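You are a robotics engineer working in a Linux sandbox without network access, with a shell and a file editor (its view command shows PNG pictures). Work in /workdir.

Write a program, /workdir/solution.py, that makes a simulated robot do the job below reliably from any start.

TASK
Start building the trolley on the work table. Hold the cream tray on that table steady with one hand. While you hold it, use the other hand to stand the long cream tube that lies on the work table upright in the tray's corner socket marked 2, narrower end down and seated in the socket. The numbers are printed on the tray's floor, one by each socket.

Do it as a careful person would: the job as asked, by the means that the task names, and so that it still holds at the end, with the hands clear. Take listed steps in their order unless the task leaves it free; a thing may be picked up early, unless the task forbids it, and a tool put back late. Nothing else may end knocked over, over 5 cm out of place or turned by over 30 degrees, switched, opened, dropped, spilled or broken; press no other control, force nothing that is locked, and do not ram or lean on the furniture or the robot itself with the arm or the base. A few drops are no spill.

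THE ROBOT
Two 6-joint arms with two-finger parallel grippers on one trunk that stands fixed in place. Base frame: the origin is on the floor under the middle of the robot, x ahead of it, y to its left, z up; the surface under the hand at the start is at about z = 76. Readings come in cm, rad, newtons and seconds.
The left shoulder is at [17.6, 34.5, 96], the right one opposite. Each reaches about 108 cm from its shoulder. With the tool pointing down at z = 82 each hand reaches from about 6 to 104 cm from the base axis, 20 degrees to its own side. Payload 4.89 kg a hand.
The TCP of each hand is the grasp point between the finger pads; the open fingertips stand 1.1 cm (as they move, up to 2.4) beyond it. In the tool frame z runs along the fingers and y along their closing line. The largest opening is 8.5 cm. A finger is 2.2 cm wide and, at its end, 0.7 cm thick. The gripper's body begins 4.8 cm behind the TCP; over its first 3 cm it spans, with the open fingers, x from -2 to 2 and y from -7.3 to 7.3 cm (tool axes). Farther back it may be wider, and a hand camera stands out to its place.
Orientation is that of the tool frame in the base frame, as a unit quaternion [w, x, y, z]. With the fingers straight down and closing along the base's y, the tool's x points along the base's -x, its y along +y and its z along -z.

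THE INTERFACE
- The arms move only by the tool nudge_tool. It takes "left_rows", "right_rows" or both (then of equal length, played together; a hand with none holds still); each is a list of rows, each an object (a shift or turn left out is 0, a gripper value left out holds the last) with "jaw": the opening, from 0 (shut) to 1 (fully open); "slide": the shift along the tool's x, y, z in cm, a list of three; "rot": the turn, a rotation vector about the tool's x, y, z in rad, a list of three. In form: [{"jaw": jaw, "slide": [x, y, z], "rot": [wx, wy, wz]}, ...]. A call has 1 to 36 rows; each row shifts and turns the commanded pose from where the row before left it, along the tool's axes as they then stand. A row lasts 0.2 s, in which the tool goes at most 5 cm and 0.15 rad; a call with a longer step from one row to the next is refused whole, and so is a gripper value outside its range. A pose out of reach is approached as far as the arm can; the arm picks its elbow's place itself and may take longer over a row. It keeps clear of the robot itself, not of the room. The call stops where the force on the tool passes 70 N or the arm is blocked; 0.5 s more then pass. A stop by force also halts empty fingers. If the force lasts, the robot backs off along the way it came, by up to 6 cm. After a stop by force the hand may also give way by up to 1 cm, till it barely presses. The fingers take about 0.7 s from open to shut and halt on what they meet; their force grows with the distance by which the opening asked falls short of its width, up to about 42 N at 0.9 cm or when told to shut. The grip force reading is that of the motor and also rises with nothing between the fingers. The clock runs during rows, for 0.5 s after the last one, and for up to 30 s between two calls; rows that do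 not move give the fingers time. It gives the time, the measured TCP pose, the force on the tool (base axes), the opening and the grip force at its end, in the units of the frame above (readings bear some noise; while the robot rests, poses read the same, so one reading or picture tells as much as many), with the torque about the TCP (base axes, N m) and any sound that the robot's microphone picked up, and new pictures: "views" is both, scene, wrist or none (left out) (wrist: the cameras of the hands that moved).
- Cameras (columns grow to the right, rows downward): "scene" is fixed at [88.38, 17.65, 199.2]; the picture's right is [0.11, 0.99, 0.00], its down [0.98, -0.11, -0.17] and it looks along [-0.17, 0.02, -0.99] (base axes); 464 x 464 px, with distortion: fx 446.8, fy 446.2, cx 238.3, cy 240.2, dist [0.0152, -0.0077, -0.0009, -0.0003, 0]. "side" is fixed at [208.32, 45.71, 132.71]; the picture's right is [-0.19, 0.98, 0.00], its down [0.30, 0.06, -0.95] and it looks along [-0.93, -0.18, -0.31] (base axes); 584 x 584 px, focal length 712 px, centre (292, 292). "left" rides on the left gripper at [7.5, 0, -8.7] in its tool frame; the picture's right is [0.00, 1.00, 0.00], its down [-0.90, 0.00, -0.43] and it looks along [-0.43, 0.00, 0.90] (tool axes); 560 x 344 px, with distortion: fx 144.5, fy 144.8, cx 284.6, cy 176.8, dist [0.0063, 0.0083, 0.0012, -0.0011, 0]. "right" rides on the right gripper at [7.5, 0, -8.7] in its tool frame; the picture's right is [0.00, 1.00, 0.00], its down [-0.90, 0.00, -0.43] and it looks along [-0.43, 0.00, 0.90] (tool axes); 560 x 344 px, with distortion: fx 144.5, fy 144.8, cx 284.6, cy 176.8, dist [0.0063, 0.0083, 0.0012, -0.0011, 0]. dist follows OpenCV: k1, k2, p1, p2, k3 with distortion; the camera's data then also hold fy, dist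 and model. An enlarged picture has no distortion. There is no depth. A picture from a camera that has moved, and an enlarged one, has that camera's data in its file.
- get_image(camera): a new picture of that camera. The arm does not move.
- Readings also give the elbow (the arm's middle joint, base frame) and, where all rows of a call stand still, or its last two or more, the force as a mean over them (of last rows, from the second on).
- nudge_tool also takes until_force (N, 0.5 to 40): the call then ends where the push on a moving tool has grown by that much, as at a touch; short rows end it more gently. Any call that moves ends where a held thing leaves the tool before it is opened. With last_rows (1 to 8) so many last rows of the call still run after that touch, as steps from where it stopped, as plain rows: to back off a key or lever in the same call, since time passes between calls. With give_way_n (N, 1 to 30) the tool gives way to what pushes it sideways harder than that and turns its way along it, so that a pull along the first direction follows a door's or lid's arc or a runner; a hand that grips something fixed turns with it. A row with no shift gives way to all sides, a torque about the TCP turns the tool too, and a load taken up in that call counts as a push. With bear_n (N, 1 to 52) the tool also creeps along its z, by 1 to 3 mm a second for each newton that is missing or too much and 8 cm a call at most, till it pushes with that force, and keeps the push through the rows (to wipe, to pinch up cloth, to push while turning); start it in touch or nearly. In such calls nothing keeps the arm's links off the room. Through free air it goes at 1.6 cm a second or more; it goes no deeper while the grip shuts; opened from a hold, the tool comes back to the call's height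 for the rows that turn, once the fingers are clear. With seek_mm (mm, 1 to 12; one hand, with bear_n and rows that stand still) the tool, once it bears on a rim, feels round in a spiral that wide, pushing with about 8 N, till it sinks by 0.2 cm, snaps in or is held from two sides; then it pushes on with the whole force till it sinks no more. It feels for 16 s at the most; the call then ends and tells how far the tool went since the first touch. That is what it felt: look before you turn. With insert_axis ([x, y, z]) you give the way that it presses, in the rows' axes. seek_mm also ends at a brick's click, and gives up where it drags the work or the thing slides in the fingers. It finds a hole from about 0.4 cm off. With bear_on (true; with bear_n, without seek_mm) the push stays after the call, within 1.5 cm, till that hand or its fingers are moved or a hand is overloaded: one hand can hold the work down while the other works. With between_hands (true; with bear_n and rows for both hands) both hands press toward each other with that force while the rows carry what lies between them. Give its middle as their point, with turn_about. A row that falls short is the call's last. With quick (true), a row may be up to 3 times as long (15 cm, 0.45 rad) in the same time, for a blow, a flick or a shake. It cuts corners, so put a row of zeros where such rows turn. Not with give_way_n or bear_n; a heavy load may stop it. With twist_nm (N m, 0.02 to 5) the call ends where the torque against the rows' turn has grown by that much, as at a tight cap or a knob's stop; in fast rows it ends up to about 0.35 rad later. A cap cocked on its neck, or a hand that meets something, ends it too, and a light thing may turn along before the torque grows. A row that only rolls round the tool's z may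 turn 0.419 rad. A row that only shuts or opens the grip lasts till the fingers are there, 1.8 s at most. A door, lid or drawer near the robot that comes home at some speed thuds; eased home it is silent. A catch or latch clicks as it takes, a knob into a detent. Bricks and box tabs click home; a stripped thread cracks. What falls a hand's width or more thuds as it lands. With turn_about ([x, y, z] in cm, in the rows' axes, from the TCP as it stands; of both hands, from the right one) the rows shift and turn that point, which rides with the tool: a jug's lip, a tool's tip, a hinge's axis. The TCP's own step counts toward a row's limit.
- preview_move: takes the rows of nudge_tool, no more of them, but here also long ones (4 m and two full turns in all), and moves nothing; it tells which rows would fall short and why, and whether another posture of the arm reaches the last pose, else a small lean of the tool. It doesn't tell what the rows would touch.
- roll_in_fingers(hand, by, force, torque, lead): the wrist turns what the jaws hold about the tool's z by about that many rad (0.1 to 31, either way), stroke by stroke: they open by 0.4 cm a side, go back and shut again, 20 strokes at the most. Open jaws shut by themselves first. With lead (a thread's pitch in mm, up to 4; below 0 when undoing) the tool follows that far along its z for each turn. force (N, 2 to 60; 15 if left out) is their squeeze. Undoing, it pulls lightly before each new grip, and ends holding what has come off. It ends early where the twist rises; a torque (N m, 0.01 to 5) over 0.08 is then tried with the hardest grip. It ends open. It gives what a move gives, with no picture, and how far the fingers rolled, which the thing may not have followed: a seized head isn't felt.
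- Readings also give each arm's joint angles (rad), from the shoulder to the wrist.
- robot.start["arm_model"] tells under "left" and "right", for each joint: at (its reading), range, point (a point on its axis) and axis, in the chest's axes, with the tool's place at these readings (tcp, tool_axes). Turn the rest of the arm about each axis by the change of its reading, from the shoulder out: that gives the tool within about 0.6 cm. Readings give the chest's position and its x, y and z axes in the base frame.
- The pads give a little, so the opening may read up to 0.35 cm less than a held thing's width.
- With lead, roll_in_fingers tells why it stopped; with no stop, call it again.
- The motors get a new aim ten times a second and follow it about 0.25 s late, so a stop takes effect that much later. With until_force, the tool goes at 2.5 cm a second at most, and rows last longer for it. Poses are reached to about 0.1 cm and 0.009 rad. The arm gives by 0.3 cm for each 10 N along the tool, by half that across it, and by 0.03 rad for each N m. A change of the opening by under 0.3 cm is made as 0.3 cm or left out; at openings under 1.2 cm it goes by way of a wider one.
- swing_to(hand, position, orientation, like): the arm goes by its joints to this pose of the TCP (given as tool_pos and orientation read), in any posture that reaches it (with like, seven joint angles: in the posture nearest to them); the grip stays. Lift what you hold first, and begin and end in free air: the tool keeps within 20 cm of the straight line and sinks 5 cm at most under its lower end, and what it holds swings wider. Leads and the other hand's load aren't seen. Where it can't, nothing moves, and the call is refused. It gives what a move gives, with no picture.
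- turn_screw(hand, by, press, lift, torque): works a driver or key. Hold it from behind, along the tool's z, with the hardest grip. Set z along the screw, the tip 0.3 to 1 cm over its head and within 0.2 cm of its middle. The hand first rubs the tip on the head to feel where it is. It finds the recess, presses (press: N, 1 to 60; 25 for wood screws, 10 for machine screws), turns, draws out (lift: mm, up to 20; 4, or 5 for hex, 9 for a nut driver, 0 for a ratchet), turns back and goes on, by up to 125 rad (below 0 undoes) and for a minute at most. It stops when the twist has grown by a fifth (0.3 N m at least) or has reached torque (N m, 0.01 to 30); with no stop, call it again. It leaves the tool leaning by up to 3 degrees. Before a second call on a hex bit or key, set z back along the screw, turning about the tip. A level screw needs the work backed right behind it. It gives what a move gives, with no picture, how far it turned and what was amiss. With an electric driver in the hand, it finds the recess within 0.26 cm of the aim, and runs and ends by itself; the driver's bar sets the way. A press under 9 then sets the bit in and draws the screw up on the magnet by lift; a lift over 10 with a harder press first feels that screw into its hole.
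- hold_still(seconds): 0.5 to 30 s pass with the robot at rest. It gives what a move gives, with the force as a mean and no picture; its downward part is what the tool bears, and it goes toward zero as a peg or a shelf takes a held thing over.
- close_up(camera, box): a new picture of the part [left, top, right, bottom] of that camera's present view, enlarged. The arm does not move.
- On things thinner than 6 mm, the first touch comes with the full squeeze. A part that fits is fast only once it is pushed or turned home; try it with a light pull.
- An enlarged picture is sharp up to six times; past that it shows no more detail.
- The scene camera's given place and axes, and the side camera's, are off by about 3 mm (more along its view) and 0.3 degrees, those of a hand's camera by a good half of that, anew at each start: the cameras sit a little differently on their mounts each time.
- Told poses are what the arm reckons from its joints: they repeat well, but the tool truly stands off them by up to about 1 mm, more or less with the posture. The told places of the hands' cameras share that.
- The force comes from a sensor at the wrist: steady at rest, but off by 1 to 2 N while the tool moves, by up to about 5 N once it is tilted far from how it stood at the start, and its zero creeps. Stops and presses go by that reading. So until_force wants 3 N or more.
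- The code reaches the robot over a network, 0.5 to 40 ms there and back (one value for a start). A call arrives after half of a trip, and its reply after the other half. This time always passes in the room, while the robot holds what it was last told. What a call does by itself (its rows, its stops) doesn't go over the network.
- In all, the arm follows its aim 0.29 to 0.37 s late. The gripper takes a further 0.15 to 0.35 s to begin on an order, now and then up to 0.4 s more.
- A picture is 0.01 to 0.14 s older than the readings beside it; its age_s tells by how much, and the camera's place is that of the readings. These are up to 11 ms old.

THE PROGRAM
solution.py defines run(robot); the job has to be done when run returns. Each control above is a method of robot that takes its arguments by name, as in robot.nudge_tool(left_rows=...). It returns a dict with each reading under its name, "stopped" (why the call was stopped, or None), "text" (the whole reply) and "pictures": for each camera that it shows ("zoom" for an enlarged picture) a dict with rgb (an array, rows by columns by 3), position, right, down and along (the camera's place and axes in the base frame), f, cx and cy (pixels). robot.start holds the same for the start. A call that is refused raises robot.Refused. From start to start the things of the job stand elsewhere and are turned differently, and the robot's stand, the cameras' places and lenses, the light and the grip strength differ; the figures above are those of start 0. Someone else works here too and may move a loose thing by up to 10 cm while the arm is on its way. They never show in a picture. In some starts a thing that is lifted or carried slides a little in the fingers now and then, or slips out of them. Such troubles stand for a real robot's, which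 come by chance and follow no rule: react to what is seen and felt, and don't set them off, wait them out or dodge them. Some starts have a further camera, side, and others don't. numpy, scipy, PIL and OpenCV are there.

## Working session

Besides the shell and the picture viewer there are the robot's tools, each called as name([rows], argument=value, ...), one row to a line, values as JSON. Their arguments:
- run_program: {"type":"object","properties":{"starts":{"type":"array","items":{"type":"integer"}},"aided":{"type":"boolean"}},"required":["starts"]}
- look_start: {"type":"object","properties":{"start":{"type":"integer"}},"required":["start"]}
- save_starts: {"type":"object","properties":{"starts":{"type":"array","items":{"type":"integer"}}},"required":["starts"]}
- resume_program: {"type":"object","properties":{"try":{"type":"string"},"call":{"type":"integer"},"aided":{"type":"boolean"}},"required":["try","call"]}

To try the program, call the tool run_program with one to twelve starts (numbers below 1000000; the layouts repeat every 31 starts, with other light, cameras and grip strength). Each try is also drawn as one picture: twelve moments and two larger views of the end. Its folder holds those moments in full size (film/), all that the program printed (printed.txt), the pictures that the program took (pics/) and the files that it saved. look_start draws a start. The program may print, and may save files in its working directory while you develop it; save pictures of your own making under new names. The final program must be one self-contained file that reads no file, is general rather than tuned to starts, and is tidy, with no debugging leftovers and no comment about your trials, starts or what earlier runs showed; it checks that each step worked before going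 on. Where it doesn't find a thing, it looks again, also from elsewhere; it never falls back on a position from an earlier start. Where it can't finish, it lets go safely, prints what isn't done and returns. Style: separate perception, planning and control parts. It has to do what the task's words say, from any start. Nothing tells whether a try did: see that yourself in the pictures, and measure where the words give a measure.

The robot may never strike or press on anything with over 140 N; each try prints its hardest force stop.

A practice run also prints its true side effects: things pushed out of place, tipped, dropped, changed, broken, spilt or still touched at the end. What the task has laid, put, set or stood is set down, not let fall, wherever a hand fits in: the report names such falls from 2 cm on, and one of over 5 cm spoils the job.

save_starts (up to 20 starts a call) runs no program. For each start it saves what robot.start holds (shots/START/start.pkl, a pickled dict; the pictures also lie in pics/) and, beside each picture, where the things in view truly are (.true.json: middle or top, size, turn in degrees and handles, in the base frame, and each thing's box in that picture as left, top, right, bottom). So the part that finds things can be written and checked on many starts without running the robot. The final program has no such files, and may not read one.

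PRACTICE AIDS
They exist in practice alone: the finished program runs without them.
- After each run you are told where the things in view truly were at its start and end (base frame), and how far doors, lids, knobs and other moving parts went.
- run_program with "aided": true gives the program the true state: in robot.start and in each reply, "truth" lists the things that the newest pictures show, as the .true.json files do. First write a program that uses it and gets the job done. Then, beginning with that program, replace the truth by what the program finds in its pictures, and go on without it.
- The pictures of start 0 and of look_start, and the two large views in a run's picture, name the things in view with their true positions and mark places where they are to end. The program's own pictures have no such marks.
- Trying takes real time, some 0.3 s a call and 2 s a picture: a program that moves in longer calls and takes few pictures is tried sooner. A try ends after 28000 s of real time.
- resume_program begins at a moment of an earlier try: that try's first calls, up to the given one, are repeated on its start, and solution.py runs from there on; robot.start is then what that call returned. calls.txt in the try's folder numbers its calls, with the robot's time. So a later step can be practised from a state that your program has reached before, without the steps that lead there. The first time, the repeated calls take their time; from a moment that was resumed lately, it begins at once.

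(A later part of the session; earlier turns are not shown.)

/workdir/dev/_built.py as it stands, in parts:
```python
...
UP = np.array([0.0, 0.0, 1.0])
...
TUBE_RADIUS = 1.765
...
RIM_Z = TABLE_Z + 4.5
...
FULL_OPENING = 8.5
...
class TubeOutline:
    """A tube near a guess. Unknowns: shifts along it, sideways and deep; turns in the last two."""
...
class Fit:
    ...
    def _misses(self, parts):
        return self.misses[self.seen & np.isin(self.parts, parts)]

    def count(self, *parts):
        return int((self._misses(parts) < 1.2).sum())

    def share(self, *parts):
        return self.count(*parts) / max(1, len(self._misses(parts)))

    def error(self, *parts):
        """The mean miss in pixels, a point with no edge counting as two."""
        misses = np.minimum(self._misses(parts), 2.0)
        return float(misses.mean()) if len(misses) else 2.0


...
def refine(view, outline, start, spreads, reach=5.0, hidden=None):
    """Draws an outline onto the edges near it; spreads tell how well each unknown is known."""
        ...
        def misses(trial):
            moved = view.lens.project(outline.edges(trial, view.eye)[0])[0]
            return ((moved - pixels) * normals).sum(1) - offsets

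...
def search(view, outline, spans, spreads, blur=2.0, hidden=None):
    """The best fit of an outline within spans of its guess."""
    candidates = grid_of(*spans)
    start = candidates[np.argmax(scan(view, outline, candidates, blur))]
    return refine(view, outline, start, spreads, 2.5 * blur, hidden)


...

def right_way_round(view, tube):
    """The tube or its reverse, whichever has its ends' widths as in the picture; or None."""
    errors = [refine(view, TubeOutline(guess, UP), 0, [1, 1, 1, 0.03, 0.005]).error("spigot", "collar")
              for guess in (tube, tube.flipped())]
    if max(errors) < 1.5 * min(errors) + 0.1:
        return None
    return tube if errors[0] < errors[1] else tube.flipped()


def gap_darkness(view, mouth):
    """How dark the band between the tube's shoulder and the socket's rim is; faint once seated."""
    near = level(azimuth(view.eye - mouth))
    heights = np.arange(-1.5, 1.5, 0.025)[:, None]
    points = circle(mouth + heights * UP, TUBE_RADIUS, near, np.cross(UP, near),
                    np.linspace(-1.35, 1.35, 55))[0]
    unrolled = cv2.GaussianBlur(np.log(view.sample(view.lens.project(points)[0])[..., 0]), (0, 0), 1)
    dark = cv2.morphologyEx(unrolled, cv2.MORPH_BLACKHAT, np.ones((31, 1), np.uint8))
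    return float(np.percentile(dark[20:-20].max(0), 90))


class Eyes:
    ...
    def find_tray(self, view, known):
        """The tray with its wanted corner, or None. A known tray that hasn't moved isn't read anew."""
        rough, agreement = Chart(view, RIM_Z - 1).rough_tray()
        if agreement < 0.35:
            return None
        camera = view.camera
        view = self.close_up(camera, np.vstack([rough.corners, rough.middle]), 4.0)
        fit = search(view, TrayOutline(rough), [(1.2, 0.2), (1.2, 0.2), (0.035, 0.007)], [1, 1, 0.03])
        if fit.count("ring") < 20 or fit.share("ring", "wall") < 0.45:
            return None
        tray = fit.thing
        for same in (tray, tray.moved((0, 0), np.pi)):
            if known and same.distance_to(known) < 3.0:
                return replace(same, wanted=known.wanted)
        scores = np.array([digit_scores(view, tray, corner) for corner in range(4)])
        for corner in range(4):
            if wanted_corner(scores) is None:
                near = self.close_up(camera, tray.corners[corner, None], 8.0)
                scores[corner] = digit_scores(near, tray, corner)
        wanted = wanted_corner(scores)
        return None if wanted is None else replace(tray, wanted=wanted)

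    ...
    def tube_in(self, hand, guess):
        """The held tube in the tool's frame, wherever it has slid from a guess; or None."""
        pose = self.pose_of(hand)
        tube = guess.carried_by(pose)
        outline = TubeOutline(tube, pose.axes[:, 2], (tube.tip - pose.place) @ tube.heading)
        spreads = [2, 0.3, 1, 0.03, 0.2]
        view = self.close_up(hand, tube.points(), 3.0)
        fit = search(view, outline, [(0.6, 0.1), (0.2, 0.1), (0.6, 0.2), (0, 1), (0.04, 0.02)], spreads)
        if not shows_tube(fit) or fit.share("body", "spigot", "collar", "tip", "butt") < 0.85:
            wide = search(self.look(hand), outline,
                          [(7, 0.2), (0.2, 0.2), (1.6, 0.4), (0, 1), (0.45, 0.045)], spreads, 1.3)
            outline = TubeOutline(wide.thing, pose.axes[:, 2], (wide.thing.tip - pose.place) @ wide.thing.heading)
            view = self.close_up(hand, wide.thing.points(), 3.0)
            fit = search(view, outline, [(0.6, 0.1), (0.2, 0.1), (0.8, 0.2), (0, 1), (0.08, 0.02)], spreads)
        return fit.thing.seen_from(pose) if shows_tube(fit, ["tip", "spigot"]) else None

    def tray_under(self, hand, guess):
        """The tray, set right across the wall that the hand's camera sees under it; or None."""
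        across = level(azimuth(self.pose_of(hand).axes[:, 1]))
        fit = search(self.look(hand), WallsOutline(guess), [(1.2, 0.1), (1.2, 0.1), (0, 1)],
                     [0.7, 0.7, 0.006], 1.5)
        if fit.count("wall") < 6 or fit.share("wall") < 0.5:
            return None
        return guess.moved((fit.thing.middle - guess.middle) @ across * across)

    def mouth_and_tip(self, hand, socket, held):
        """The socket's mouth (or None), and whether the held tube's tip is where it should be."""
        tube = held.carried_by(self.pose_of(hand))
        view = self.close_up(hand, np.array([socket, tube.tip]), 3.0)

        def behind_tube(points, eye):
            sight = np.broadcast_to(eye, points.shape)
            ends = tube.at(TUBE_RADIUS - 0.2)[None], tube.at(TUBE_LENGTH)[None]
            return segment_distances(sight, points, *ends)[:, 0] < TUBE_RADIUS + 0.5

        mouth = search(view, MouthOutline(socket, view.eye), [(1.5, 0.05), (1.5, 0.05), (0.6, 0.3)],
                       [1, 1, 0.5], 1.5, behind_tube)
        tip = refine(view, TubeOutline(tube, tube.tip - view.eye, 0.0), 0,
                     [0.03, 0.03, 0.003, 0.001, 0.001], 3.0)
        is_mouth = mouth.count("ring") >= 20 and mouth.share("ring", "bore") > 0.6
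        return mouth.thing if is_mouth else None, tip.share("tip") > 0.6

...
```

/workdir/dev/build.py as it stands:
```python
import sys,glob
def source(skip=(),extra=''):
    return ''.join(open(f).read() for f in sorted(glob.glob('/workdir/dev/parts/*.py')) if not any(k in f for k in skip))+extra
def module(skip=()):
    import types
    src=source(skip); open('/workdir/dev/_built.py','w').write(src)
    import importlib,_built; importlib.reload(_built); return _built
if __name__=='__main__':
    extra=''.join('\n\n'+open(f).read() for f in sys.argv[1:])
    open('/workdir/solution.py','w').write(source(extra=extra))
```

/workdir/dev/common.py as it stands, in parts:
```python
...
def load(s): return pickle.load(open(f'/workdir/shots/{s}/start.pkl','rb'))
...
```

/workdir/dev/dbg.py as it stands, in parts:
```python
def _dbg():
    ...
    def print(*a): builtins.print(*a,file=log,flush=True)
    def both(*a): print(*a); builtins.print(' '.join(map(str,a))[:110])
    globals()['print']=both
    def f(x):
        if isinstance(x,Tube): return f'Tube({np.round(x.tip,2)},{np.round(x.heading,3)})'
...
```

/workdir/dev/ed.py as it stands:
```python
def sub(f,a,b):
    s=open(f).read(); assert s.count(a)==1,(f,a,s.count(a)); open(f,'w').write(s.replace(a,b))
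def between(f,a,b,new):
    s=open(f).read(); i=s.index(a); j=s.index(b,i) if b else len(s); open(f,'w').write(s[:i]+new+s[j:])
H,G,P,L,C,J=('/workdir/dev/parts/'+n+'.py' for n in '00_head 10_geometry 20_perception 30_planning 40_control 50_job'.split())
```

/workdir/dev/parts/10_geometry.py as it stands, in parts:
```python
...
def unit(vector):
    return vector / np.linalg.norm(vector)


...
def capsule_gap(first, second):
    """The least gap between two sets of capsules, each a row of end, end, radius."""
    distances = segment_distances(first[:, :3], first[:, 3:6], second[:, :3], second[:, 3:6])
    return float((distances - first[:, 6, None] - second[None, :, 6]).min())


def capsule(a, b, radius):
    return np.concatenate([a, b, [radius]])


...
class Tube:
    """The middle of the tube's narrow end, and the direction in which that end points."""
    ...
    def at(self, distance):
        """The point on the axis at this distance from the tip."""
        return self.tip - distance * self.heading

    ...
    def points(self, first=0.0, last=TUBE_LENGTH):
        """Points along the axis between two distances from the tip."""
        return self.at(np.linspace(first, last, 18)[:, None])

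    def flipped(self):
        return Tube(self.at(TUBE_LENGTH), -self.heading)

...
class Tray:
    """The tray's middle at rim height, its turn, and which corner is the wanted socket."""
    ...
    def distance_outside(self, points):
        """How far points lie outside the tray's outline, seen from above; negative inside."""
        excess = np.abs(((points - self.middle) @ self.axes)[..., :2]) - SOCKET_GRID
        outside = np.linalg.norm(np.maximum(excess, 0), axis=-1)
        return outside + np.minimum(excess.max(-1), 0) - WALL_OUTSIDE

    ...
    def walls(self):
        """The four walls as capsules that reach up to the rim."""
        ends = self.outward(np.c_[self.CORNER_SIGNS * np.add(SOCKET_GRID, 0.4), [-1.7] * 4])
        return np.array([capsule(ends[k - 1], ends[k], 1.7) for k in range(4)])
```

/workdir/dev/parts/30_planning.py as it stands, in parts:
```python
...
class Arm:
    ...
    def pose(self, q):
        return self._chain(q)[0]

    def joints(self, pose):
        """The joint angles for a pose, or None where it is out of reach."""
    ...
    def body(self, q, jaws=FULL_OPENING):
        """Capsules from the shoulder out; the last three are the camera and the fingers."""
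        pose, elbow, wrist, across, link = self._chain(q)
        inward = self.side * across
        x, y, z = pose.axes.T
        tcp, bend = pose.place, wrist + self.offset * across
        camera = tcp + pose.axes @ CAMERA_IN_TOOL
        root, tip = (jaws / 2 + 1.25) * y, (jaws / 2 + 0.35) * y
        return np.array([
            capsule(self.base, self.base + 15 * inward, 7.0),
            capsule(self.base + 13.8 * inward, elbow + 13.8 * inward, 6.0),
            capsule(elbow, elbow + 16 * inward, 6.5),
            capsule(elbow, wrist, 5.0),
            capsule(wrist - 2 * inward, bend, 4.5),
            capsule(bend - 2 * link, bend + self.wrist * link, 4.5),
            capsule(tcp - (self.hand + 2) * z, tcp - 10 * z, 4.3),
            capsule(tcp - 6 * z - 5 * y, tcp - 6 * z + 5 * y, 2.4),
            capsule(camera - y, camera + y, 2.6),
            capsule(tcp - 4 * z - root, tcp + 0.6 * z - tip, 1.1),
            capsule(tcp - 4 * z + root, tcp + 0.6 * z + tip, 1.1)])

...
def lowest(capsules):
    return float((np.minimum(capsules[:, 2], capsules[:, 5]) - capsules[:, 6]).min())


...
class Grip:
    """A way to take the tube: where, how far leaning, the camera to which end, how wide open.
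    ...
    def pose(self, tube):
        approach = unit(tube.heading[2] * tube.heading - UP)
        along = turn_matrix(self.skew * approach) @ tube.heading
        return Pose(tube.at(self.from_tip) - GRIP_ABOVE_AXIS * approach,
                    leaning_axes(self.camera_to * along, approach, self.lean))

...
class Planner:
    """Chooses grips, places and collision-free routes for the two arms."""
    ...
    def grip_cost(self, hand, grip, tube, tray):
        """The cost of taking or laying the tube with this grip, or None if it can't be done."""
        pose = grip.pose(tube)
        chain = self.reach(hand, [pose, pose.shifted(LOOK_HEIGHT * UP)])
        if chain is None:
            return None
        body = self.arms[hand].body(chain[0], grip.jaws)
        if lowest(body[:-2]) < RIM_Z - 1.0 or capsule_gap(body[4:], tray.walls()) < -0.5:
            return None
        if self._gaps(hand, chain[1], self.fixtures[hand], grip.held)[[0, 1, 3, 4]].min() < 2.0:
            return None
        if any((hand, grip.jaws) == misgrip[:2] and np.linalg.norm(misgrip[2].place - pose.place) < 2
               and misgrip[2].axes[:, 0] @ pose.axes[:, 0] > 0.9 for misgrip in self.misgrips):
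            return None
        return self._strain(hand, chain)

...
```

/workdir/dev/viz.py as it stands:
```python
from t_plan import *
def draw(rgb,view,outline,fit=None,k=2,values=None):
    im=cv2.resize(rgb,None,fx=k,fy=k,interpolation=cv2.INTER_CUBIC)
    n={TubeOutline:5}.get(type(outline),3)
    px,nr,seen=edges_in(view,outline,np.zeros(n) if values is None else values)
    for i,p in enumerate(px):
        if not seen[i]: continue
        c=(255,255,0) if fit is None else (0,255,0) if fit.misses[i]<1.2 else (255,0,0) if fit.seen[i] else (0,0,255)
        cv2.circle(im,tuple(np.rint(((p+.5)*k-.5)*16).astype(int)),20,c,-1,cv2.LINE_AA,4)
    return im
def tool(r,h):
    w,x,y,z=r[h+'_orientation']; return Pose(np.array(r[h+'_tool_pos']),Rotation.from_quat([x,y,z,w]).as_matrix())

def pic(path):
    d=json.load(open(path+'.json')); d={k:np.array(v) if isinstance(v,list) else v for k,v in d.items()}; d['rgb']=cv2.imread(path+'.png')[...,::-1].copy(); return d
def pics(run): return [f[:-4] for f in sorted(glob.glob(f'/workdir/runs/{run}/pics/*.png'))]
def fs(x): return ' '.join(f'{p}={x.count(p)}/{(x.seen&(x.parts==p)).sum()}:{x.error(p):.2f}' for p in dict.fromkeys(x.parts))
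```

```bash
cd /workdir/runs; grep -v "# pic" 019_start0/log.txt | sed -n '/DROPPED/,$p' | cut -c1-210 | head -40; echo ....; grep -v "# pic" 019_start3/log.txt | sed -n '/DROPPED/,$p' | cut -c1-210 | head -30; echo ....; grep -v "refine\|# pic" 019_start21/log.txt | sed -n '/stopped in row 23/,$p' | cut -c1-170 | head -120
```

```text
DROPPED [([140.5, 21.3, 77.7], -148.0)]
Trying again: staged drop.
withdraw 
  | t=148.4 left n=25 [41.33, 61.8, 108.09] F=[-0.2, 0.3, 0.4] w=8.51 g=0.1 
survey 
    refine -> Fit(Tray([92.94 36.94],174.2,s=[79.07 63.48]) ring=69/80:0.68 wall=128/128:0.33)
  find_tray -> Tray([92.94 36.94],174.2,s=[106.82  10.39])
  find_tube -> None
  find_tube -> None
  | t=158.4 left n=13 [53.29, 24.97, 117.9] F=[-0.5, -1.7, -0.6] w=8.51 g=0.0 
    refine -> Fit(Tube([80.79 65.04 78.06],[-0.995  0.1    0.001]) body=82/88:0.28 spigot=4/12:1.44 collar=2/9:1.74 tip=6/11:1.14 butt=1/1:0.90)
    refine -> Fit(Tube([80.69 64.95 78.18],[-0.995  0.099  0.003]) body=80/88:0.27 spigot=4/12:1.44 collar=1/9:1.79 tip=6/11:1.15 butt=1/1:1.06)
    refine -> Fit(Tube([80.59 64.84 78.3 ],[-0.995  0.098  0.003]) body=83/88:0.23 spigot=4/12:1.43 collar=1/8:1.78 tip=6/11:1.15 butt=0/1:1.44)
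    refine -> Fit(Tube([114.53  61.47  78.21],[ 0.995 -0.099 -0.003]) body=81/88:0.25 spigot=0/8:2.00 collar=5/12:1.31 tip=1/1:0.12 butt=5/11:1.00)
    refine -> Fit(Tube([80.34 65.28 77.87],[-0.995  0.103 -0.002]) body=83/88:0.26 spigot=0/12:1.93 collar=4/11:1.31 tip=2/11:1.69 butt=0/2:1.86)
    refine -> Fit(Tube([80.83 65.18 77.93],[-0.995  0.103 -0.002]) body=85/88:0.23 spigot=3/12:1.55 collar=1/9:1.83 tip=5/11:1.26 butt=1/1:0.06)
  find_tube -> None
  | t=164.2 left n=13 [41.44, 62.08, 107.82] F=[-0.1, -0.1, 0.3] w=8.51 g=0.0 
  | t=169.5 right n=23 [56.87, 9.2, 118.08] F=[0.0, -1.8, -0.5] w=8.51 g=0.1 
    refine -> Fit(Tube([15.11 79.6  77.84],[-1.    -0.016  0.001]) body=32/88:1.38 spigot=3/9:1.38 collar=0/6:2.00 tip=2/4:1.03 butt=0/9:2.00)
    refine -> Fit(Tube([14.81 79.44 77.6 ],[-1.    -0.025 -0.014]) body=38/87:1.36 spigot=10/11:0.55 collar=0/6:2.00 tip=0/5:2.00 butt=0/7:2.00)
  find_tube -> None
  | t=177.1 right n=23 [41.38, -61.96, 108.09] F=[0.4, 0.3, -0.1] w=8.51 g=0.1 
  | t=180.2 left n=12 [36.96, 25.49, 118.01] F=[-0.1, -0.9, -0.3] w=8.51 g=0.0 
  find_tube -> None
  | t=184.9 left n=12 [41.3, 62.01, 107.8] F=[-0.3, -0.5, 0.2] w=8.51 g=0.1 
  | t=190.0 right n=22 [39.14, 7.44, 117.87] F=[-0.7, -1.4, -0.6] w=8.51 g=0.1 
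    refine -> Fit(Tube([-11.1   97.25  77.63],[-0.814  0.582 -0.003]) body=18/44:1.21 spigot=2/6:1.47 collar=2/6:1.28 tip=1/4:1.50 butt=6/6:0.56)
    refine -> Fit(Tube([-10.89  97.29  77.46],[-0.811  0.585 -0.01 ]) body=19/44:1.26 spigot=2/6:1.62 collar=2/6:1.34 tip=4/4:0.59 butt=3/5:1.07)
    refine -> Fit(Tube([-0.41 87.01 77.79],[-0.84   0.542  0.001]) body=22/44:1.23 spigot=3/6:1.22 collar=4/6:0.89 tip=0/9:2.00 butt=5/7:0.99)
    refine -> Fit(Tube([-0.37 86.96 77.76],[-0.842  0.54  -0.003]) body=21/44:1.25 spigot=2/6:1.14 collar=5/6:0.93 tip=0/9:2.00 butt=6/7:0.64)
  find_tube -> None
  | t=197.6 right n=22 [41.53, -61.99, 107.98] F=[-0.2, 1.3, -0.4] w=8.51 g=0.0 
  | t=201.4 left n=16 [73.08, 23.83, 117.92] F=[-0.3, -1.4, -0.3] w=8.51 g=0.1 
    refine -> Fit(Tube([113.86  59.13  77.96],[ 0.107  0.994 -0.003]) body=68/88:0.58 spigot=0/12:1.90 collar=12/12:0.17 tip=3/11:1.53 butt=1/11:1.83)
    refine -> Fit(Tube([113.8   59.09  78.01],[ 0.109  0.994 -0.004]) body=69/88:0.56 spigot=0/12:1.90 collar=12/12:0.12 tip=3/11:1.53 butt=1/11:1.85)
    refine -> Fit(Tube([114.27  62.84  77.94],[ 0.107  0.994 -0.003]) body=70/88:0.56 spigot=2/12:1.70 collar=12/12:0.21 tip=5/11:1.14 butt=1/11:1.83)
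    refine -> Fit(Tube([114.26  63.36  77.99],[ 0.109  0.994 -0.004]) body=65/88:0.63 spigot=4/12:1.34 collar=12/12:0.19 tip=5/11:1.28 butt=0/11:2.00)
    refine -> Fit(Tube([112.41  46.35  78.05],[ 0.107  0.994 -0.003]) body=79/88:0.36 spigot=5/12:1.26 collar=12/12:0.12 tip=0/11:2.00 butt=7/11:0.85)
    refine -> Fit(Tube([111.85  42.14  78.17],[ 0.107  0.994 -0.003]) body=75/88:0.40 spigot=2/12:1.82 collar=6/12:1.24 tip=0/11:2.00 butt=8/11:0.90)
....
DROPPED [([72.1, 111.0, 77.6], 120.0)]
Trying again: staged drop.
withdraw 
  | t=85.6 left n=14 [41.37, 62.04, 107.81] F=[0.3, 0.2, 0.4] w=8.51 g=0.0  heard: thud, thud
survey 
    refine -> Fit(Tray([87.11 34.76],159.2,s=[80.57 63.99]) ring=56/80:0.84 wall=128/128:0.12)
  find_tray -> Tray([87.11 34.76],159.2,s=[80.57 63.99])
  find_tube -> None
  find_tube -> None
  | t=96.2 left n=12 [60.16, 30.83, 117.99] F=[-0.1, -1.0, 0.7] w=8.51 g=0.0 
    refine -> Fit(Tube([107.37  39.03  78.13],[ 0.348  0.937 -0.001]) body=55/71:0.79 spigot=6/6:0.30 collar=12/12:0.16 tip=0/7:2.00 butt=7/11:0.91)
    refine -> Fit(Tube([107.23  39.11  78.29],[ 0.348  0.937 -0.   ]) body=56/71:0.75 spigot=6/6:0.28 collar=12/12:0.14 tip=0/7:2.00 butt=7/11:0.91)
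    refine -> Fit(Tube([106.63  39.45  78.85],[0.347 0.938 0.   ]) body=58/70:0.69 spigot=6/6:0.80 collar=12/12:0.34 tip=0/7:2.00 butt=7/11:0.90)
    refine -> Fit(Tube([93.38  8.33 80.12],[-0.358 -0.934  0.001]) body=60/68:0.43 spigot=6/12:1.05 collar=0/6:2.00 tip=7/11:0.83 butt=0/6:2.00)
  find_tube -> (Tube([102.98  39.91  78.86],[0.348 0.938 0.   ]), Room)
  withdraw 
    | t=102.1 left n=12 [41.46, 62.06, 107.81] F=[0.0, -0.3, 0.4] w=8.51 g=0.0 
roll left Grip(17.0,30,1,0.0) [-0.94  0.35  0.  ]
  | t=105.3 left n=3 [41.47, 62.03, 107.81] F=[-0.2, -0.1, 0.2] w=0.0 g=23.2 
  | t=111.3 left n=26 [97.04, 23.9, 88.92] F=[0.0, -0.5, -0.2] w=0.0 g=23.8 
    refine -> Fit(Tube([103.84  38.5   77.92],[0.346 0.938 0.   ]) body=16/37:1.32 spigot=6/12:1.05 collar=0/0:2.00 tip=1/11:1.82 butt=0/0:2.00)
  tube_under -> None
Trying again: the tube is no longer where it was seen.
withdraw 
  | t=113.9 left n=3 [97.03, 23.9, 88.93] F=[-0.4, -0.4, 0.2] w=4.99 g=0.1 
  | t=119.8 left n=26 [41.42, 62.01, 108.12] F=[0.7, 0.1, 0.8] w=4.99 g=0.1 
survey 
    refine -> Fit(Tray([87.11 34.76],159.2,s=[80.57 63.99]) ring=54/80:0.84 wall=128/128:0.12)
  find_tray -> Tray([87.11 34.76],159.2,s=[80.57 63.99])
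  find_tube -> None
....
  | t=283.4 left n=24 [92.57, 17.32, 96.73] F=[0.8, -0.9, 1.7] w=0.0 g=31.7 stopped in row 23 (left hand): the held 
Trying again: the left hand didn't arrive: stopped in row 23 (left hand): the held thing left the tool; the commanded pose is now the measured one.
withdraw 
  | t=284.7 left n=3 [92.58, 17.32, 96.73] F=[0.7, -0.3, 1.9] w=0.0 g=31.9 
  | t=286.7 left n=3 [92.58, 17.32, 96.74] F=[1.1, -0.7, 1.5] w=4.99 g=0.0 
  | t=291.8 left n=22 [41.48, 62.09, 108.04] F=[0.1, 0.1, 0.2] w=4.99 g=0.0 
survey 
  find_tray -> Tray([72.96 10.42],76.5,s=[101.13  20.63])
  find_tube -> (Tube([71.52 20.45 78.92],[-0.995 -0.005 -0.104]), Room)
  withdraw 
take left Grip(17.0,0,1,8.5)
  | t=297.7 left n=3 [41.5, 62.09, 108.04] F=[0.6, 0.1, -0.1] w=8.47 g=0.1 
  | t=302.5 left n=20 [88.32, 20.44, 90.67] F=[0.2, 0.5, 0.3] w=8.47 g=0.0 
  tube_under -> Tube([71.54 20.78 78.94],[-0.994 -0.008 -0.109])
  | t=305.5 left n=11 [88.38, 20.97, 85.29] F=[0.4, 0.0, 0.0] w=8.47 g=0.0 
  tube_under -> Tube([71.55 20.78 78.94],[-0.994 -0.008 -0.109])
  | t=307.8 left n=7 [88.31, 20.92, 81.78] F=[0.3, 0.1, 0.0] w=8.47 g=0.0 
  tube_under -> Tube([71.55 20.79 78.94],[-0.994 -0.008 -0.109])
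  | t=310.0 left n=3 [88.37, 20.77, 82.84] F=[-1.8, -1.9, 18.9] w=3.84 g=39.7 
Trying again: the left jaws read 3.8 cm, not the tube's width.
withdraw 
  | t=311.3 left n=3 [88.37, 20.77, 82.83] F=[-1.8, -1.8, 18.7] w=3.84 g=39.6 
  put_back 
    lay Tube([71.51 20.73 78.99],[-0.994 -0.012 -0.106])
      | t=312.2 left n=1 [88.37, 20.78, 82.84] F=[0.1, -2.9, 21.9] w=3.84 g=39.6 
      | t=313.5 left n=7 [88.38, 20.77, 82.99] F=[0.8, -1.5, 3.6] w=3.53 g=26.8 stopped in row 3 (left hand): the force 
      | t=315.6 left n=3 [88.3, 20.88, 82.83] F=[0.4, 0.0, 0.1] w=8.52 g=0.0 
  | t=317.1 left n=4 [88.32, 20.86, 87.45] F=[0.4, 0.1, -0.4] w=8.52 g=0.1 
  | t=322.1 left n=21 [41.35, 62.08, 107.75] F=[0.5, 0.1, 0.0] w=8.52 g=0.0 
survey 
  find_tray -> Tray([72.91  9.14],75.6,s=[101.23  18.89])
  find_tube -> (Tube([71.24 17.04 78.88],[-0.992  0.06  -0.109]), Room)
  withdraw 
take left Grip(14.0,0,1,8.5)
  | t=327.9 left n=3 [41.36, 62.1, 107.77] F=[0.2, 0.2, -0.1] w=8.52 g=0.1 
  | t=332.8 left n=21 [85.05, 16.27, 90.23] F=[0.6, 0.5, 0.2] w=8.52 g=0.0 
  tube_under -> Tube([71.28 17.39 78.88],[-0.992  0.057 -0.109])
  | t=335.9 left n=11 [85.08, 16.59, 84.93] F=[0.7, 0.3, 0.5] w=8.52 g=0.0 
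  tube_under -> Tube([71.31 17.42 78.88],[-0.992  0.057 -0.109])
  | t=338.3 left n=8 [85.07, 16.62, 81.37] F=[0.5, -0.2, 0.4] w=8.52 g=0.1 
  tube_under -> Tube([71.33 17.42 78.88],[-0.992  0.058 -0.109])
  | t=340.6 left n=3 [85.07, 16.62, 81.39] F=[0.6, 0.3, 0.3] w=3.43 g=40.1 
  | t=342.5 left n=6 [85.04, 16.61, 90.33] F=[0.4, 0.0, -0.7] w=3.43 g=39.5 
lay Tube([46.69 45.42 77.76],[-0.966  0.259  0.   ])
  | t=346.1 left n=14 [60.25, 41.82, 87.76] F=[0.3, 0.1, -0.8] w=3.43 g=40.0 
  | t=350.2 left n=17 [60.3, 41.81, 79.64] F=[-0.3, -0.1, -0.4] w=3.43 g=40.1 
  | t=352.1 left n=6 [60.26, 41.76, 78.9] F=[0.7, 0.1, 1.4] w=3.43 g=39.4 stopped in row 6 (left hand): the force 
  | t=354.3 left n=3 [60.21, 41.75, 78.88] F=[0.0, 0.2, 0.3] w=8.52 g=0.0 
withdraw 
  | t=356.2 left n=6 [60.2, 41.78, 87.54] F=[0.2, 0.0, 0.0] w=8.52 g=0.0 
  | t=359.1 left n=11 [41.43, 61.94, 107.93] F=[0.7, -0.1, 0.1] w=8.52 g=0.0 
survey 
  find_tray -> Tray([72.93  9.16],75.6,s=[101.25  18.93])
  find_tube -> (Tube([46.73 45.16 77.76],[-0.964  0.265  0.   ]), Room)
  withdraw 
stand Roles(left,-7,0.50) Grip(12.0,30,1,8.5)
  take left Grip(12.0,30,1,8.5)
    | t=363.8 left n=3 [41.44, 61.94, 107.92] F=[0.8, 0.1, -0.2] w=8.52 g=0.0 
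    | t=366.7 left n=11 [58.3, 42.06, 87.73] F=[0.1, -0.3, -0.2] w=8.52 g=0.0 
    tube_under -> Tube([47.54 45.36 77.76],[-0.965  0.263  0.   ])
    | t=370.5 left n=12 [59.11, 42.19, 82.34] F=[0.4, -0.3, 0.1] w=8.52 g=0.1 
    tube_under -> Tube([47.58 45.36 77.76],[-0.965  0.262  0.   ])
    | t=373.4 left n=8 [59.17, 42.18, 78.76] F=[0.4, -0.3, 0.0] w=8.52 g=0.0 
    tube_under -> Tube([47.57 45.37 77.76],[-0.965  0.262  0.   ])
    | t=375.7 left n=3 [59.18, 42.18, 78.76] F=[0.1, -0.1, 0.2] w=3.43 g=39.7 
    | t=377.8 left n=7 [59.26, 42.15, 87.77] F=[0.2, -0.8, -0.9] w=3.43 g=39.9 
  measure_held 
    tube_in -> Tube([9.98 0.11 6.87],[0.871 0.003 0.491])
  | t=382.4 left n=18 [94.43, 16.94, 97.01] F=[0.9, -1.0, 1.2] w=3.43 g=39.7 
  measure_held 
    tube_in -> Tube([10.19  0.08  6.56],[0.889 0.002 0.458])
  | t=383.7 left n=2 [94.42, 16.91, 97.01] F=[1.0, -0.8, 0.6] w=3.43 g=39.6 
  | t=385.8 left n=3 [94.42, 16.9, 97.02] F=[1.0, -0.8, 1.3] w=8.47 g=0.2 
DROPPED [([111.9, 15.4, 80.7], 78.0)]
Trying again: staged drop.
withdraw 
  | t=393.8 left n=23 [41.38, 62.1, 107.84] F=[0.3, 0.0, -0.3] w=8.47 g=0.1 
survey 
  find_tray -> Tray([72.92  9.14],75.6,s=[101.24  18.89])
  find_tube -> (Tube([94.36 16.8  83.35],[-0.981  0.11   0.163]), Room)
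  withdraw 
take left Grip(11.0,52,-1,8.5)
  | t=399.0 left n=3 [41.41, 62.11, 107.84] F=[0.3, 0.0, -0.4] w=8.47 g=0.1 
  | t=406.3 left n=33 [105.32, 15.58, 91.61] F=[1.0, -0.8, 0.6] w=8.47 g=0.0 
  tube_under -> Tube([94.46 17.32 83.35],[-0.98   0.111  0.163])
Trying again: the left hand can't reach its goal.
withdraw 
  | t=413.9 left n=33 [41.43, 61.99, 107.85] F=[0.3, 0.5, 0.0] w=8.47 g=0.1 
survey 
  find_tray -> Tray([72.92  9.14],75.6,s=[101.24  18.89])
  find_tube -> (Tube([94.36 16.8  83.35],[-0.981  0.11   0.163]), Room)
  withdraw 
take left Grip(8.0,42,-1,8.5)
  | t=419.1 left n=3 [41.44, 61.99, 107.85] F=[0.2, 0.4, 0.3] w=8.47 g=0.1 
  | t=426.5 left n=33 [102.33, 16.02, 91.87] F=[0.4, -0.2, 0.6] w=8.47 g=0.0 
  tube_under -> Tube([94.47 17.27 83.35],[-0.981  0.11   0.163])
  | t=429.6 left n=11 [102.52, 16.37, 86.49] F=[0.6, 0.0, 0.6] w=8.47 g=0.1 
  tube_under -> Tube([94.51 17.25 83.23],[-0.981  0.11   0.158])
  | t=432.0 left n=8 [102.5, 16.35, 82.97] F=[0.9, -0.3, 0.5] w=8.47 g=0.0 
  tube_under -> Tube([94.55 17.25 83.23],[-0.981  0.11   0.158])
  | t=434.5 left n=3 [102.5, 16.35, 82.98] F=[0.9, 0.2, 1.3] w=3.43 g=40.2 
  | t=436.6 left n=7 [102.48, 16.33, 91.9] F=[0.6, -0.4, -0.3] w=3.43 g=40.0 
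lay Tube([ 39.61 -15.66  77.76],[-0.966  0.259  0.   ])
  | t=442.2 left n=24 [47.39, -17.75, 87.58] F=[0.8, -0.3, 0.5] w=3.43 g=39.7 
  | t=446.3 left n=17 [47.33, -17.74, 79.46] F=[0.8, -0.4, 0.7] w=3.43 g=39.8 
  | t=448.1 left n=5 [47.39, -17.75, 78.55] F=[1.0, -0.1, 1.9] w=3.43 g=39.5 
  | t=450.2 left n=3 [47.38, -17.76, 78.52] F=[0.8, -0.4, 1.3] w=8.52 g=0.1 
withdraw 
  | t=452.1 left n=6 [47.4, -17.67, 87.46] F=[0.8, 0.2, 1.5] w=8.52 g=0.1 
  | t=459.9 left n=35 [41.57, 62.03, 107.81] F=[0.3, 0.4, -0.2] w=8.52 g=0.1 
Not done: the tube isn't seen standing in the socket.
```

```bash
cd /workdir/runs; python - <<'EOF'
import glob,re
rows=[]
for f in sorted(glob.glob('019_*/log.txt')):
    L=open(f).read().split('\n')
    for i,l in enumerate(L):
        if 'find_tube -> (' in l:
            m=L[i-3]; d={k:(int(a),int(b),float(e)) for k,a,b,e in re.findall(r'(\w+)=(\d+)/(\d+):([\d.]+)',m)}
            sh=lambda *p: sum(d[k][0] for k in p)/max(1,sum(d[k][1] for k in p))
            cam=[x for x in L[i-6:i] if '# pic' in x][-1].split()[3]
            rows.append((round(min(sh('spigot','collar'),sh('tip','butt')),2),f[:11],cam,m[16:]))
rows.sort(); seen=set()
for r in rows:
    k=(r[1],r[3][:22])
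    if k in seen: continue
    seen.add(k)
    if r[0]<0.9: print(*r)
print(len(rows))
EOF
```

```text
0.0 019_start10 scene t(Tube([124.74  -0.4   77.94],[ 1.    -0.016  0.011]) body=88/88:0.12 spigot=0/12:1.98 collar=0/12:2.00 tip=11/11:0.13 butt=9/11:0.65)
0.0 019_start18 scene t(Tube([59.92 -8.66 77.58],[-0.255  0.967  0.006]) body=88/88:0.07 spigot=0/12:2.00 collar=0/12:2.00 tip=11/11:0.04 butt=11/11:0.34)
0.0 019_start18 scene t(Tube([76.9  83.74 77.  ],[ 0.492  0.871 -0.013]) body=88/88:0.04 spigot=0/12:2.00 collar=0/12:2.00 tip=11/11:0.19 butt=8/11:0.98)
0.0 019_start21 scene t(Tube([104.85  20.68  84.51],[0.979 0.008 0.203]) body=87/88:0.14 spigot=0/12:1.98 collar=0/12:1.93 tip=11/11:0.25 butt=11/11:0.66)
0.0 019_start5/ scene t(Tube([138.46 -17.68  77.78],[0.9   0.435 0.006]) body=88/88:0.08 spigot=0/12:2.00 collar=0/12:2.00 tip=11/11:0.14 butt=9/11:0.70)
0.0 019_start5/ scene t(Tube([138.47 -17.68  77.77],[0.9   0.435 0.006]) body=88/88:0.08 spigot=0/12:2.00 collar=0/12:2.00 tip=11/11:0.14 butt=9/11:0.71)
0.0 019_start8/ scene t(Tube([90.59 77.92 77.67],[ 1.    -0.015  0.008]) body=88/88:0.06 spigot=0/12:2.00 collar=0/12:1.98 tip=10/11:0.57 butt=11/11:0.28)
0.04 019_start8/ scene t(Tube([120.04  74.4   76.97],[ 0.91   0.365 -0.197]) body=88/88:0.06 spigot=0/12:2.00 collar=1/12:1.78 tip=11/11:0.16 butt=9/11:0.73)
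0.08 019_start18 scene t(Tube([135.3   46.59  76.75],[ 0.967  0.176 -0.185]) body=87/88:0.09 spigot=0/12:2.00 collar=2/12:1.73 tip=11/11:0.21 butt=9/11:0.69)
0.17 019_start23 scene t(Tube([147.65 -11.17  78.08],[0.874 0.487 0.01 ]) body=20/20:0.09 spigot=0/0:2.00 collar=2/12:1.67 tip=0/0:2.00 butt=11/11:0.07)
0.17 019_start23 scene t(Tube([147.68 -11.25  77.87],[ 0.876  0.483 -0.001]) body=20/20:0.07 spigot=0/0:2.00 collar=2/12:1.77 tip=0/0:2.00 butt=11/11:0.08)
0.25 019_start23 scene t(Tube([147.68 -11.24  77.92],[0.875 0.483 0.002]) body=20/20:0.07 spigot=0/0:2.00 collar=3/12:1.69 tip=0/0:2.00 butt=11/11:0.10)
0.33 019_start23 scene t(Tube([147.68 -11.26  77.93],[0.876 0.483 0.002]) body=20/20:0.08 spigot=0/0:2.00 collar=4/12:1.60 tip=0/0:2.00 butt=11/11:0.10)
0.39 019_start3/ left t(Tube([107.19  39.15  78.31],[ 0.348  0.938 -0.001]) body=57/72:0.76 spigot=5/6:0.55 collar=12/12:0.19 tip=0/7:2.00 butt=7/11:0.89)
0.39 019_start3/ left t(Tube([107.23  39.11  78.29],[ 0.348  0.937 -0.   ]) body=56/71:0.75 spigot=6/6:0.28 collar=12/12:0.14 tip=0/7:2.00 butt=7/11:0.91)
0.39 019_start3/ left t(Tube([107.23  39.17  78.3 ],[0.348 0.938 0.   ]) body=54/72:0.78 spigot=6/6:0.12 collar=12/12:0.14 tip=0/7:2.00 butt=7/11:0.87)
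0.39 019_start3/ left t(Tube([107.29  39.11  78.3 ],[ 0.349  0.937 -0.   ]) body=51/72:0.80 spigot=6/6:0.16 collar=12/12:0.13 tip=0/7:2.00 butt=7/11:0.90)
0.39 019_start3/ left t(Tube([107.29  39.14  78.27],[0.348 0.937 0.   ]) body=52/71:0.78 spigot=6/6:0.11 collar=12/12:0.14 tip=0/7:2.00 butt=7/11:0.86)
0.39 019_start3/ left t(Tube([107.3   39.06  78.25],[0.349 0.937 0.001]) body=55/72:0.74 spigot=6/6:0.18 collar=12/12:0.12 tip=0/7:2.00 butt=7/11:0.87)
0.41 019_start3/ left t(Tube([107.19  39.1   78.34],[0.344 0.939 0.004]) body=50/69:0.75 spigot=6/6:0.33 collar=12/12:0.17 tip=0/6:2.00 butt=7/11:0.87)
0.41 019_start3/ left t(Tube([107.3   39.12  78.27],[ 0.35   0.937 -0.001]) body=50/70:0.81 spigot=6/6:0.17 collar=12/12:0.19 tip=0/6:2.00 butt=7/11:0.89)
0.41 019_start3/ left t(Tube([107.32  39.08  78.23],[ 0.35   0.937 -0.001]) body=50/70:0.77 spigot=6/6:0.22 collar=12/12:0.19 tip=0/6:2.00 butt=7/11:0.90)
0.5 019_start0/ right t(Tube([ 5.37 79.02 77.69],[-1.     0.011 -0.002]) body=34/43:0.56 spigot=0/0:2.00 collar=6/12:1.01 tip=0/0:2.00 butt=7/11:1.02)
0.5 019_start0/ right t(Tube([ 5.51 78.88 77.75],[-1.     0.003  0.002]) body=36/42:0.44 spigot=0/0:2.00 collar=6/12:0.87 tip=0/0:2.00 butt=6/11:1.02)
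0.5 019_start23 right t(Tube([ 8.32 75.43 77.88],[-1.     0.005 -0.001]) body=33/41:0.48 spigot=0/0:2.00 collar=6/12:1.05 tip=0/0:2.00 butt=7/11:1.04)
0.55 019_start0/ right t(Tube([ 5.24 79.2  77.68],[-1.     0.007  0.   ]) body=33/43:0.56 spigot=0/0:2.00 collar=8/12:0.80 tip=0/0:2.00 butt=6/11:1.02)
0.55 019_start0/ right t(Tube([ 5.33 79.13 77.78],[-1.     0.004  0.001]) body=34/45:0.62 spigot=0/0:2.00 collar=7/12:0.91 tip=0/0:2.00 butt=6/11:1.07)
0.55 019_start0/ right t(Tube([ 5.38 78.63 77.82],[-1.     0.006  0.001]) body=33/41:0.51 spigot=0/0:2.00 collar=8/12:0.72 tip=0/0:2.00 butt=6/11:1.03)
0.64 019_start0/ right t(Tube([ 5.45 78.84 77.74],[-1.     0.006 -0.   ]) body=32/41:0.52 spigot=0/0:2.00 collar=8/12:0.79 tip=0/0:2.00 butt=7/11:0.88)
0.64 019_start0/ right t(Tube([ 5.48 78.95 77.65],[-1.     0.01  -0.002]) body=31/43:0.64 spigot=0/0:2.00 collar=9/12:0.65 tip=0/0:2.00 butt=7/11:1.05)
0.77 019_start1/ scene t(Tube([98.69 19.51 83.22],[-0.711  0.679  0.182]) body=88/88:0.08 spigot=12/12:0.20 collar=12/12:0.10 tip=6/11:1.08 butt=11/11:0.07)
0.82 019_start4/ left t(Tube([116.36  97.21  78.03],[-0.972  0.233  0.005]) body=45/45:0.06 spigot=12/12:0.10 collar=0/0:2.00 tip=9/11:0.61 butt=0/0:2.00)
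110
```

```bash
cd /workdir/runs; python - <<'EOF'
import glob,re
rows=[]
for f in sorted(glob.glob('01[6-9]_*/log.txt')):
    L=open(f).read().split('\n')
    for i,l in enumerate(L):
        if 'find_tube -> (' in l:
            best=[]
            for m in L[i-2:i]:
                d={k:(int(a),int(b),float(e)) for k,a,b,e in re.findall(r'(\w+)=(\d+)/(\d+):([\d.]+)',m)}
                best.append((round(sum(v[0] for v in d.values())/sum(v[1] for v in d.values()),2),m[16:]))
            cam=[x for x in L[i-6:i] if '# pic' in x][-1].split()[3]
            rows.append((max(best)[0],f[:11],cam,max(best)[1]))
rows.sort(); seen=set()
for r in rows:
    k=(r[1],r[3][:11])
    if k in seen: continue
    seen.add(k)
    if r[0]<0.96: print(*r)
print(len(rows))
EOF
```

```text
0.66 019_start0/ right t(Tube([39.4  78.84 77.85],[ 1.    -0.004 -0.   ]) body=34/44:0.54 spigot=3/12:1.62 collar=0/0:2.00 tip=7/11:1.02 butt=0/0:2.00)
0.7 018_start10 scene t(Tube([77.6  30.71 86.1 ],[-0.899  0.377  0.223]) body=70/88:0.60 spigot=6/12:1.07 collar=6/12:1.16 tip=10/11:0.41 butt=2/11:1.67)
0.7 019_start23 right t(Tube([ 8.38 75.18 78.02],[-1.     0.005 -0.002]) body=32/41:0.54 spigot=0/0:2.00 collar=6/12:1.02 tip=0/0:2.00 butt=7/11:1.04)
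0.71 019_start0/ right t(Tube([ 5.37 78.99 77.71],[-1.     0.011 -0.002]) body=34/43:0.54 spigot=0/0:2.00 collar=7/12:0.89 tip=0/0:2.00 butt=6/11:1.02)
0.74 019_start3/ left t(Tube([93.27  8.43 80.25],[-0.36  -0.933  0.002]) body=61/67:0.40 spigot=6/12:1.03 collar=0/6:2.00 tip=8/11:0.78 butt=0/5:2.00)
0.76 019_start3/ left t(Tube([106.58  39.53  78.92],[0.346 0.938 0.001]) body=56/71:0.72 spigot=6/6:0.64 collar=12/12:0.42 tip=0/7:2.00 butt=7/11:0.87)
0.8 016_start13 left t(Tube([73.93 10.38 78.26],[-0.258 -0.966 -0.007]) body=67/88:0.54 spigot=7/12:0.87 collar=11/12:0.30 tip=11/11:0.14 butt=11/11:0.20)
0.81 019_start3/ left t(Tube([105.51  40.16  80.14],[ 0.358  0.934 -0.002]) body=62/70:0.43 spigot=5/6:0.80 collar=11/12:0.63 tip=0/6:2.00 butt=7/11:0.86)
0.84 018_start14 left t(Tube([124.58  19.11  77.95],[ 0.986 -0.099 -0.132]) body=46/50:0.41 spigot=0/0:2.00 collar=9/12:0.70 tip=0/0:2.00 butt=6/11:1.00)
293
```

```bash
cd /workdir/dev; cat > /tmp/e.py <<'EOF'
from ed import *
between(P,'def right_way_round','def gap_darkness','''def right_way_round(view, tube):
    """The tube or its reverse, whichever has its ends' widths as in the picture; or None."""
    fits = [refine(view, TubeOutline(guess, UP), 0, [1, 1, 1, 0.03, 0.005])
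            for guess in (tube, tube.flipped())]
    errors = [fit.error("spigot", "collar") for fit in fits]
    better = fits[np.argmin(errors)]
    return better.thing if max(errors) > 1.5 * min(errors) + 0.1 and better.share() > 0.83 else None


''')
sub(P,'''        return self.misses[self.seen & np.isin(self.parts, parts)]
''','''        """The misses of these parts' points in view; with no part named, of all."""
        return self.misses[self.seen & np.isin(self.parts, parts or self.parts)]
''')
sub(P,'fit.share("body", "spigot", "collar", "tip", "butt") < 0.85','fit.share() < 0.85')
sub(P,'fit.share("ring", "wall") < 0.45','fit.share() < 0.45')
sub(P,'mouth.share("ring", "bore") > 0.6','mouth.share() > 0.6')
sub(P,'''fit.count("wall") < 6 or fit.share("wall") < 0.5''','fit.count() < 6 or fit.share() < 0.5')
sub(L,'''        root, tip = (jaws / 2 + 1.25) * y, (jaws / 2 + 0.35) * y
''','''        root, tip = (jaws / 2 + 1.25) * y, (jaws / 2 + 0.35) * y
        ends = tcp + (1.8 - 1.2 * (jaws / FULL_OPENING) ** 3) * z     # the fingers lengthen as they shut
''')
sub(L,'''            capsule(tcp - 4 * z - root, tcp + 0.6 * z - tip, 1.1),
            capsule(tcp - 4 * z + root, tcp + 0.6 * z + tip, 1.1)])''','''            capsule(tcp - 4 * z - root, ends - tip, 1.1),
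            capsule(tcp - 4 * z + root, ends + tip, 1.1)])''')
sub(L,'''        body = self.arms[hand].body(chain[0], grip.jaws)
        if lowest(body[:-2]) < RIM_Z - 1.0 or capsule_gap(body[4:], tray.walls()) < -0.5:
            return None
''','''        for jaws in (grip.jaws, min(grip.jaws, 2 * TUBE_RADIUS)):
            body = self.arms[hand].body(chain[0], jaws)
            if lowest(body[:-2]) < RIM_Z - 1.0 or capsule_gap(body[4:], tray.walls()) < -0.5:
                return None
''')
EOF
python - < /tmp/e.py; python - <<'EOF'
from viz import *
d=load(21); P=Planner(d)
tray=Tray(np.array([72.96,10.42,RIM_Z]),np.radians(76.5)); tube=Tube(np.array([71.55,20.79,78.94]),unit(np.array([-0.994,-0.008,-0.109])))
print(tray.distance_outside(tube.points()).round(1))
for ft in (11,14,17,20,23):
  g=Grip(ft,0,1,8.5); q=P.arms['left'].joints(g.pose(tube))
  if q is not None: print(ft,tray.distance_outside(tube.at(ft)).round(2),[round(capsule_gap(P.arms['left'].body(q,j)[4:],tray.walls()),2) for j in (8.5,5,3.53)])
EOF
cat t_plan3.py
```

```text
[-8.3 -7.8 -7.4 -6.9 -6.4 -5.9 -5.4 -5.  -4.5 -4.  -3.5 -3.  -2.6 -2.1
 -1.6 -1.1  0.7  2.7]
11 -5.68 [-1.06, -0.9, -0.28]
14 -4.96 [-0.63, -1.3, -0.83]
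17 -4.24 [-0.04, -1.33, -1.17]
20 -3.52 [0.64, -0.98, -1.17]
23 -2.8 [1.35, -0.41, -0.81]
from viz import *
class Free:
    def around(self,p): return np.minimum(p[...,0]-self.edge,30)
for s in range(31):
    d=load(s); Pl=Planner(d); tray,tube=true_things(truth(s))
    room=Chart(View(d['pictures']['scene'],'scene'),77.8).room(tube)
    R=Free(); R.edge=tube.middle[0]-22
    t0=time.time(); opts=[]
    for h in HANDS:
        r=Pl.roles(tray,h)
        if r: g=Pl.standing_grip(h,tube,tray); opts.append((r.cost+(0 if g else RELAY_COST),r,g))
    _,r,g=min(opts,key=lambda e:e[0]); line=f'{s} {r.stander}'
    def go(h,a,b,held):
        A=Pl.arms[h]; o=other_hand(h)
        w=Pl.route(h,A.joints(a),A.joints(b),Pl.arms[o].body(Pl.arms[o].park),held)
        ps=Pl.poses_along(h,w,3.0,0.1)
        st=np.linalg.norm([x.step_to(y) for x,y in zip([a]+ps,ps)],axis=2).max(0)
        return f' [wp {len(w)} rows {len(ps)} zmax {max(p.place[2] for p in ps):.0f} xmin {min(held.carried_by(p).middle[0] for p in ps)-R.edge:.0f} {st.round(2)}]'
    if not g:
        h,g,pl=Pl.relay(tube,tray,R,r.stander)
        line+=f' relay {h} {g.from_tip} {g.camera_to} {np.degrees(azimuth(pl.heading)):.0f}'+go(h,g.pose(tube).shifted(9*UP),g.pose(pl).shifted(9*UP),g.held); tube=pl; g=STANDING_GRIP
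    line+=' stand'+go(r.stander,g.pose(tube).shifted(9*UP),waiting_pose(g.held,tray,r.facing),g.held)
    print(line,f'{time.time()-t0:.1f}s')
```

```bash
cd /workdir/dev; python - <<'EOF'
from ed import *
sub(L,"for jaws in (grip.jaws, min(grip.jaws, 2 * TUBE_RADIUS)):","for jaws in np.linspace(grip.jaws, min(grip.jaws, 2 * TUBE_RADIUS), 3):")
sub('dbg.py',"def both(*a): print(*a); builtins.print(' '.join(map(str,a))[:110])","def both(*a):\n        print(*a)\n        if not str(a[0]).startswith(('Trying','The tube stands')): builtins.print(' '.join(map(str,a))[:110])")
EOF
cat > summ.py <<'EOF'
import glob,re,sys,collections
tot=collections.Counter()
for f in sorted(sum((glob.glob(f'/workdir/runs/{a}*/log.txt') for a in sys.argv[1:]),[])):
    L=[l for l in open(f).read().split('\n') if l]; ev=[]; top=''; last=''; prev=''
    for i,l in enumerate(L):
        if l.startswith(('stand ','take ','roll ','lay ')): top=l.split()[0]; ev+= ['ROLL'] if top=='roll' else ['relay'] if top=='lay' else []
        if '|' in l: last=l
        if l.strip().startswith(('learn_from','put_back')): ev.append(l.split()[0].upper())
        if l.startswith('Trying'):
            m=re.search(r'n=(\d+).*row (\d+).*the held',last)
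            if m and 'held thing' in l:
                e='slip:lift' if 'was stopped' in l else f'slip:{top}{m[2]}/{m[1]}'
                tot['slip:lift' if 'lift' in e else 'slip:lay' if top=='lay' else 'slip:stand%d'%(int(m[2])*3//(int(m[1])+1))]+=1
            else: e='{'+l[14:50]+'}'; tot[e]+=1
            ev.append(e)
    print(f.split('/')[3],'OK' if L[-1].startswith('The tube stands') else 'FAIL',' '.join(ev))
for k,v in tot.most_common(): print(v,k)
EOF
python t_plan3.py | cut -c1-200 | awk '{print $1,$2,$3,$4,$5,$6,$NF}' | tr '\n' ';'; python build.py dbg.py
```

```text
0 left relay right 17.0 -1 2.0s;1 left relay right 17.0 1 1.5s;2 left relay right 17.0 -1 1.3s;3 left relay right 17.0 1 1.6s;4 left relay right 17.0 -1 2.2s;5 right stand [wp 25 rows 0.3s;6 left relay right 17.0 -1 1.6s;7 right stand [wp 25 rows 0.2s;8 left relay right 17.0 -1 1.7s;9 right stand [wp 25 rows 0.2s;10 left relay right 17.0 1 1.9s;11 right stand [wp 25 rows 0.3s;12 right stand [wp 25 rows 0.5s;13 right stand [wp 25 rows 0.5s;14 left relay right 17.0 1 1.7s;15 left relay right 17.0 1 1.6s;16 right stand [wp 25 rows 0.3s;17 left relay right 17.0 -1 1.7s;18 left relay right 17.0 -1 1.2s;19 left relay right 17.0 -1 1.6s;20 right stand [wp 25 rows 0.3s;21 left relay right 17.0 1 1.5s;22 left relay right 17.0 1 1.6s;23 right stand [wp 25 rows 0.3s;24 left relay right 17.0 1 1.5s;25 left relay right 17.0 1 1.8s;26 right stand [wp 25 rows 0.4s;27 right stand [wp 25 rows 0.2s;28 right stand [wp 25 rows 0.5s;29 left relay right 17.0 1 1.6s;30 left relay right 17.0 1 1.3s;
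```

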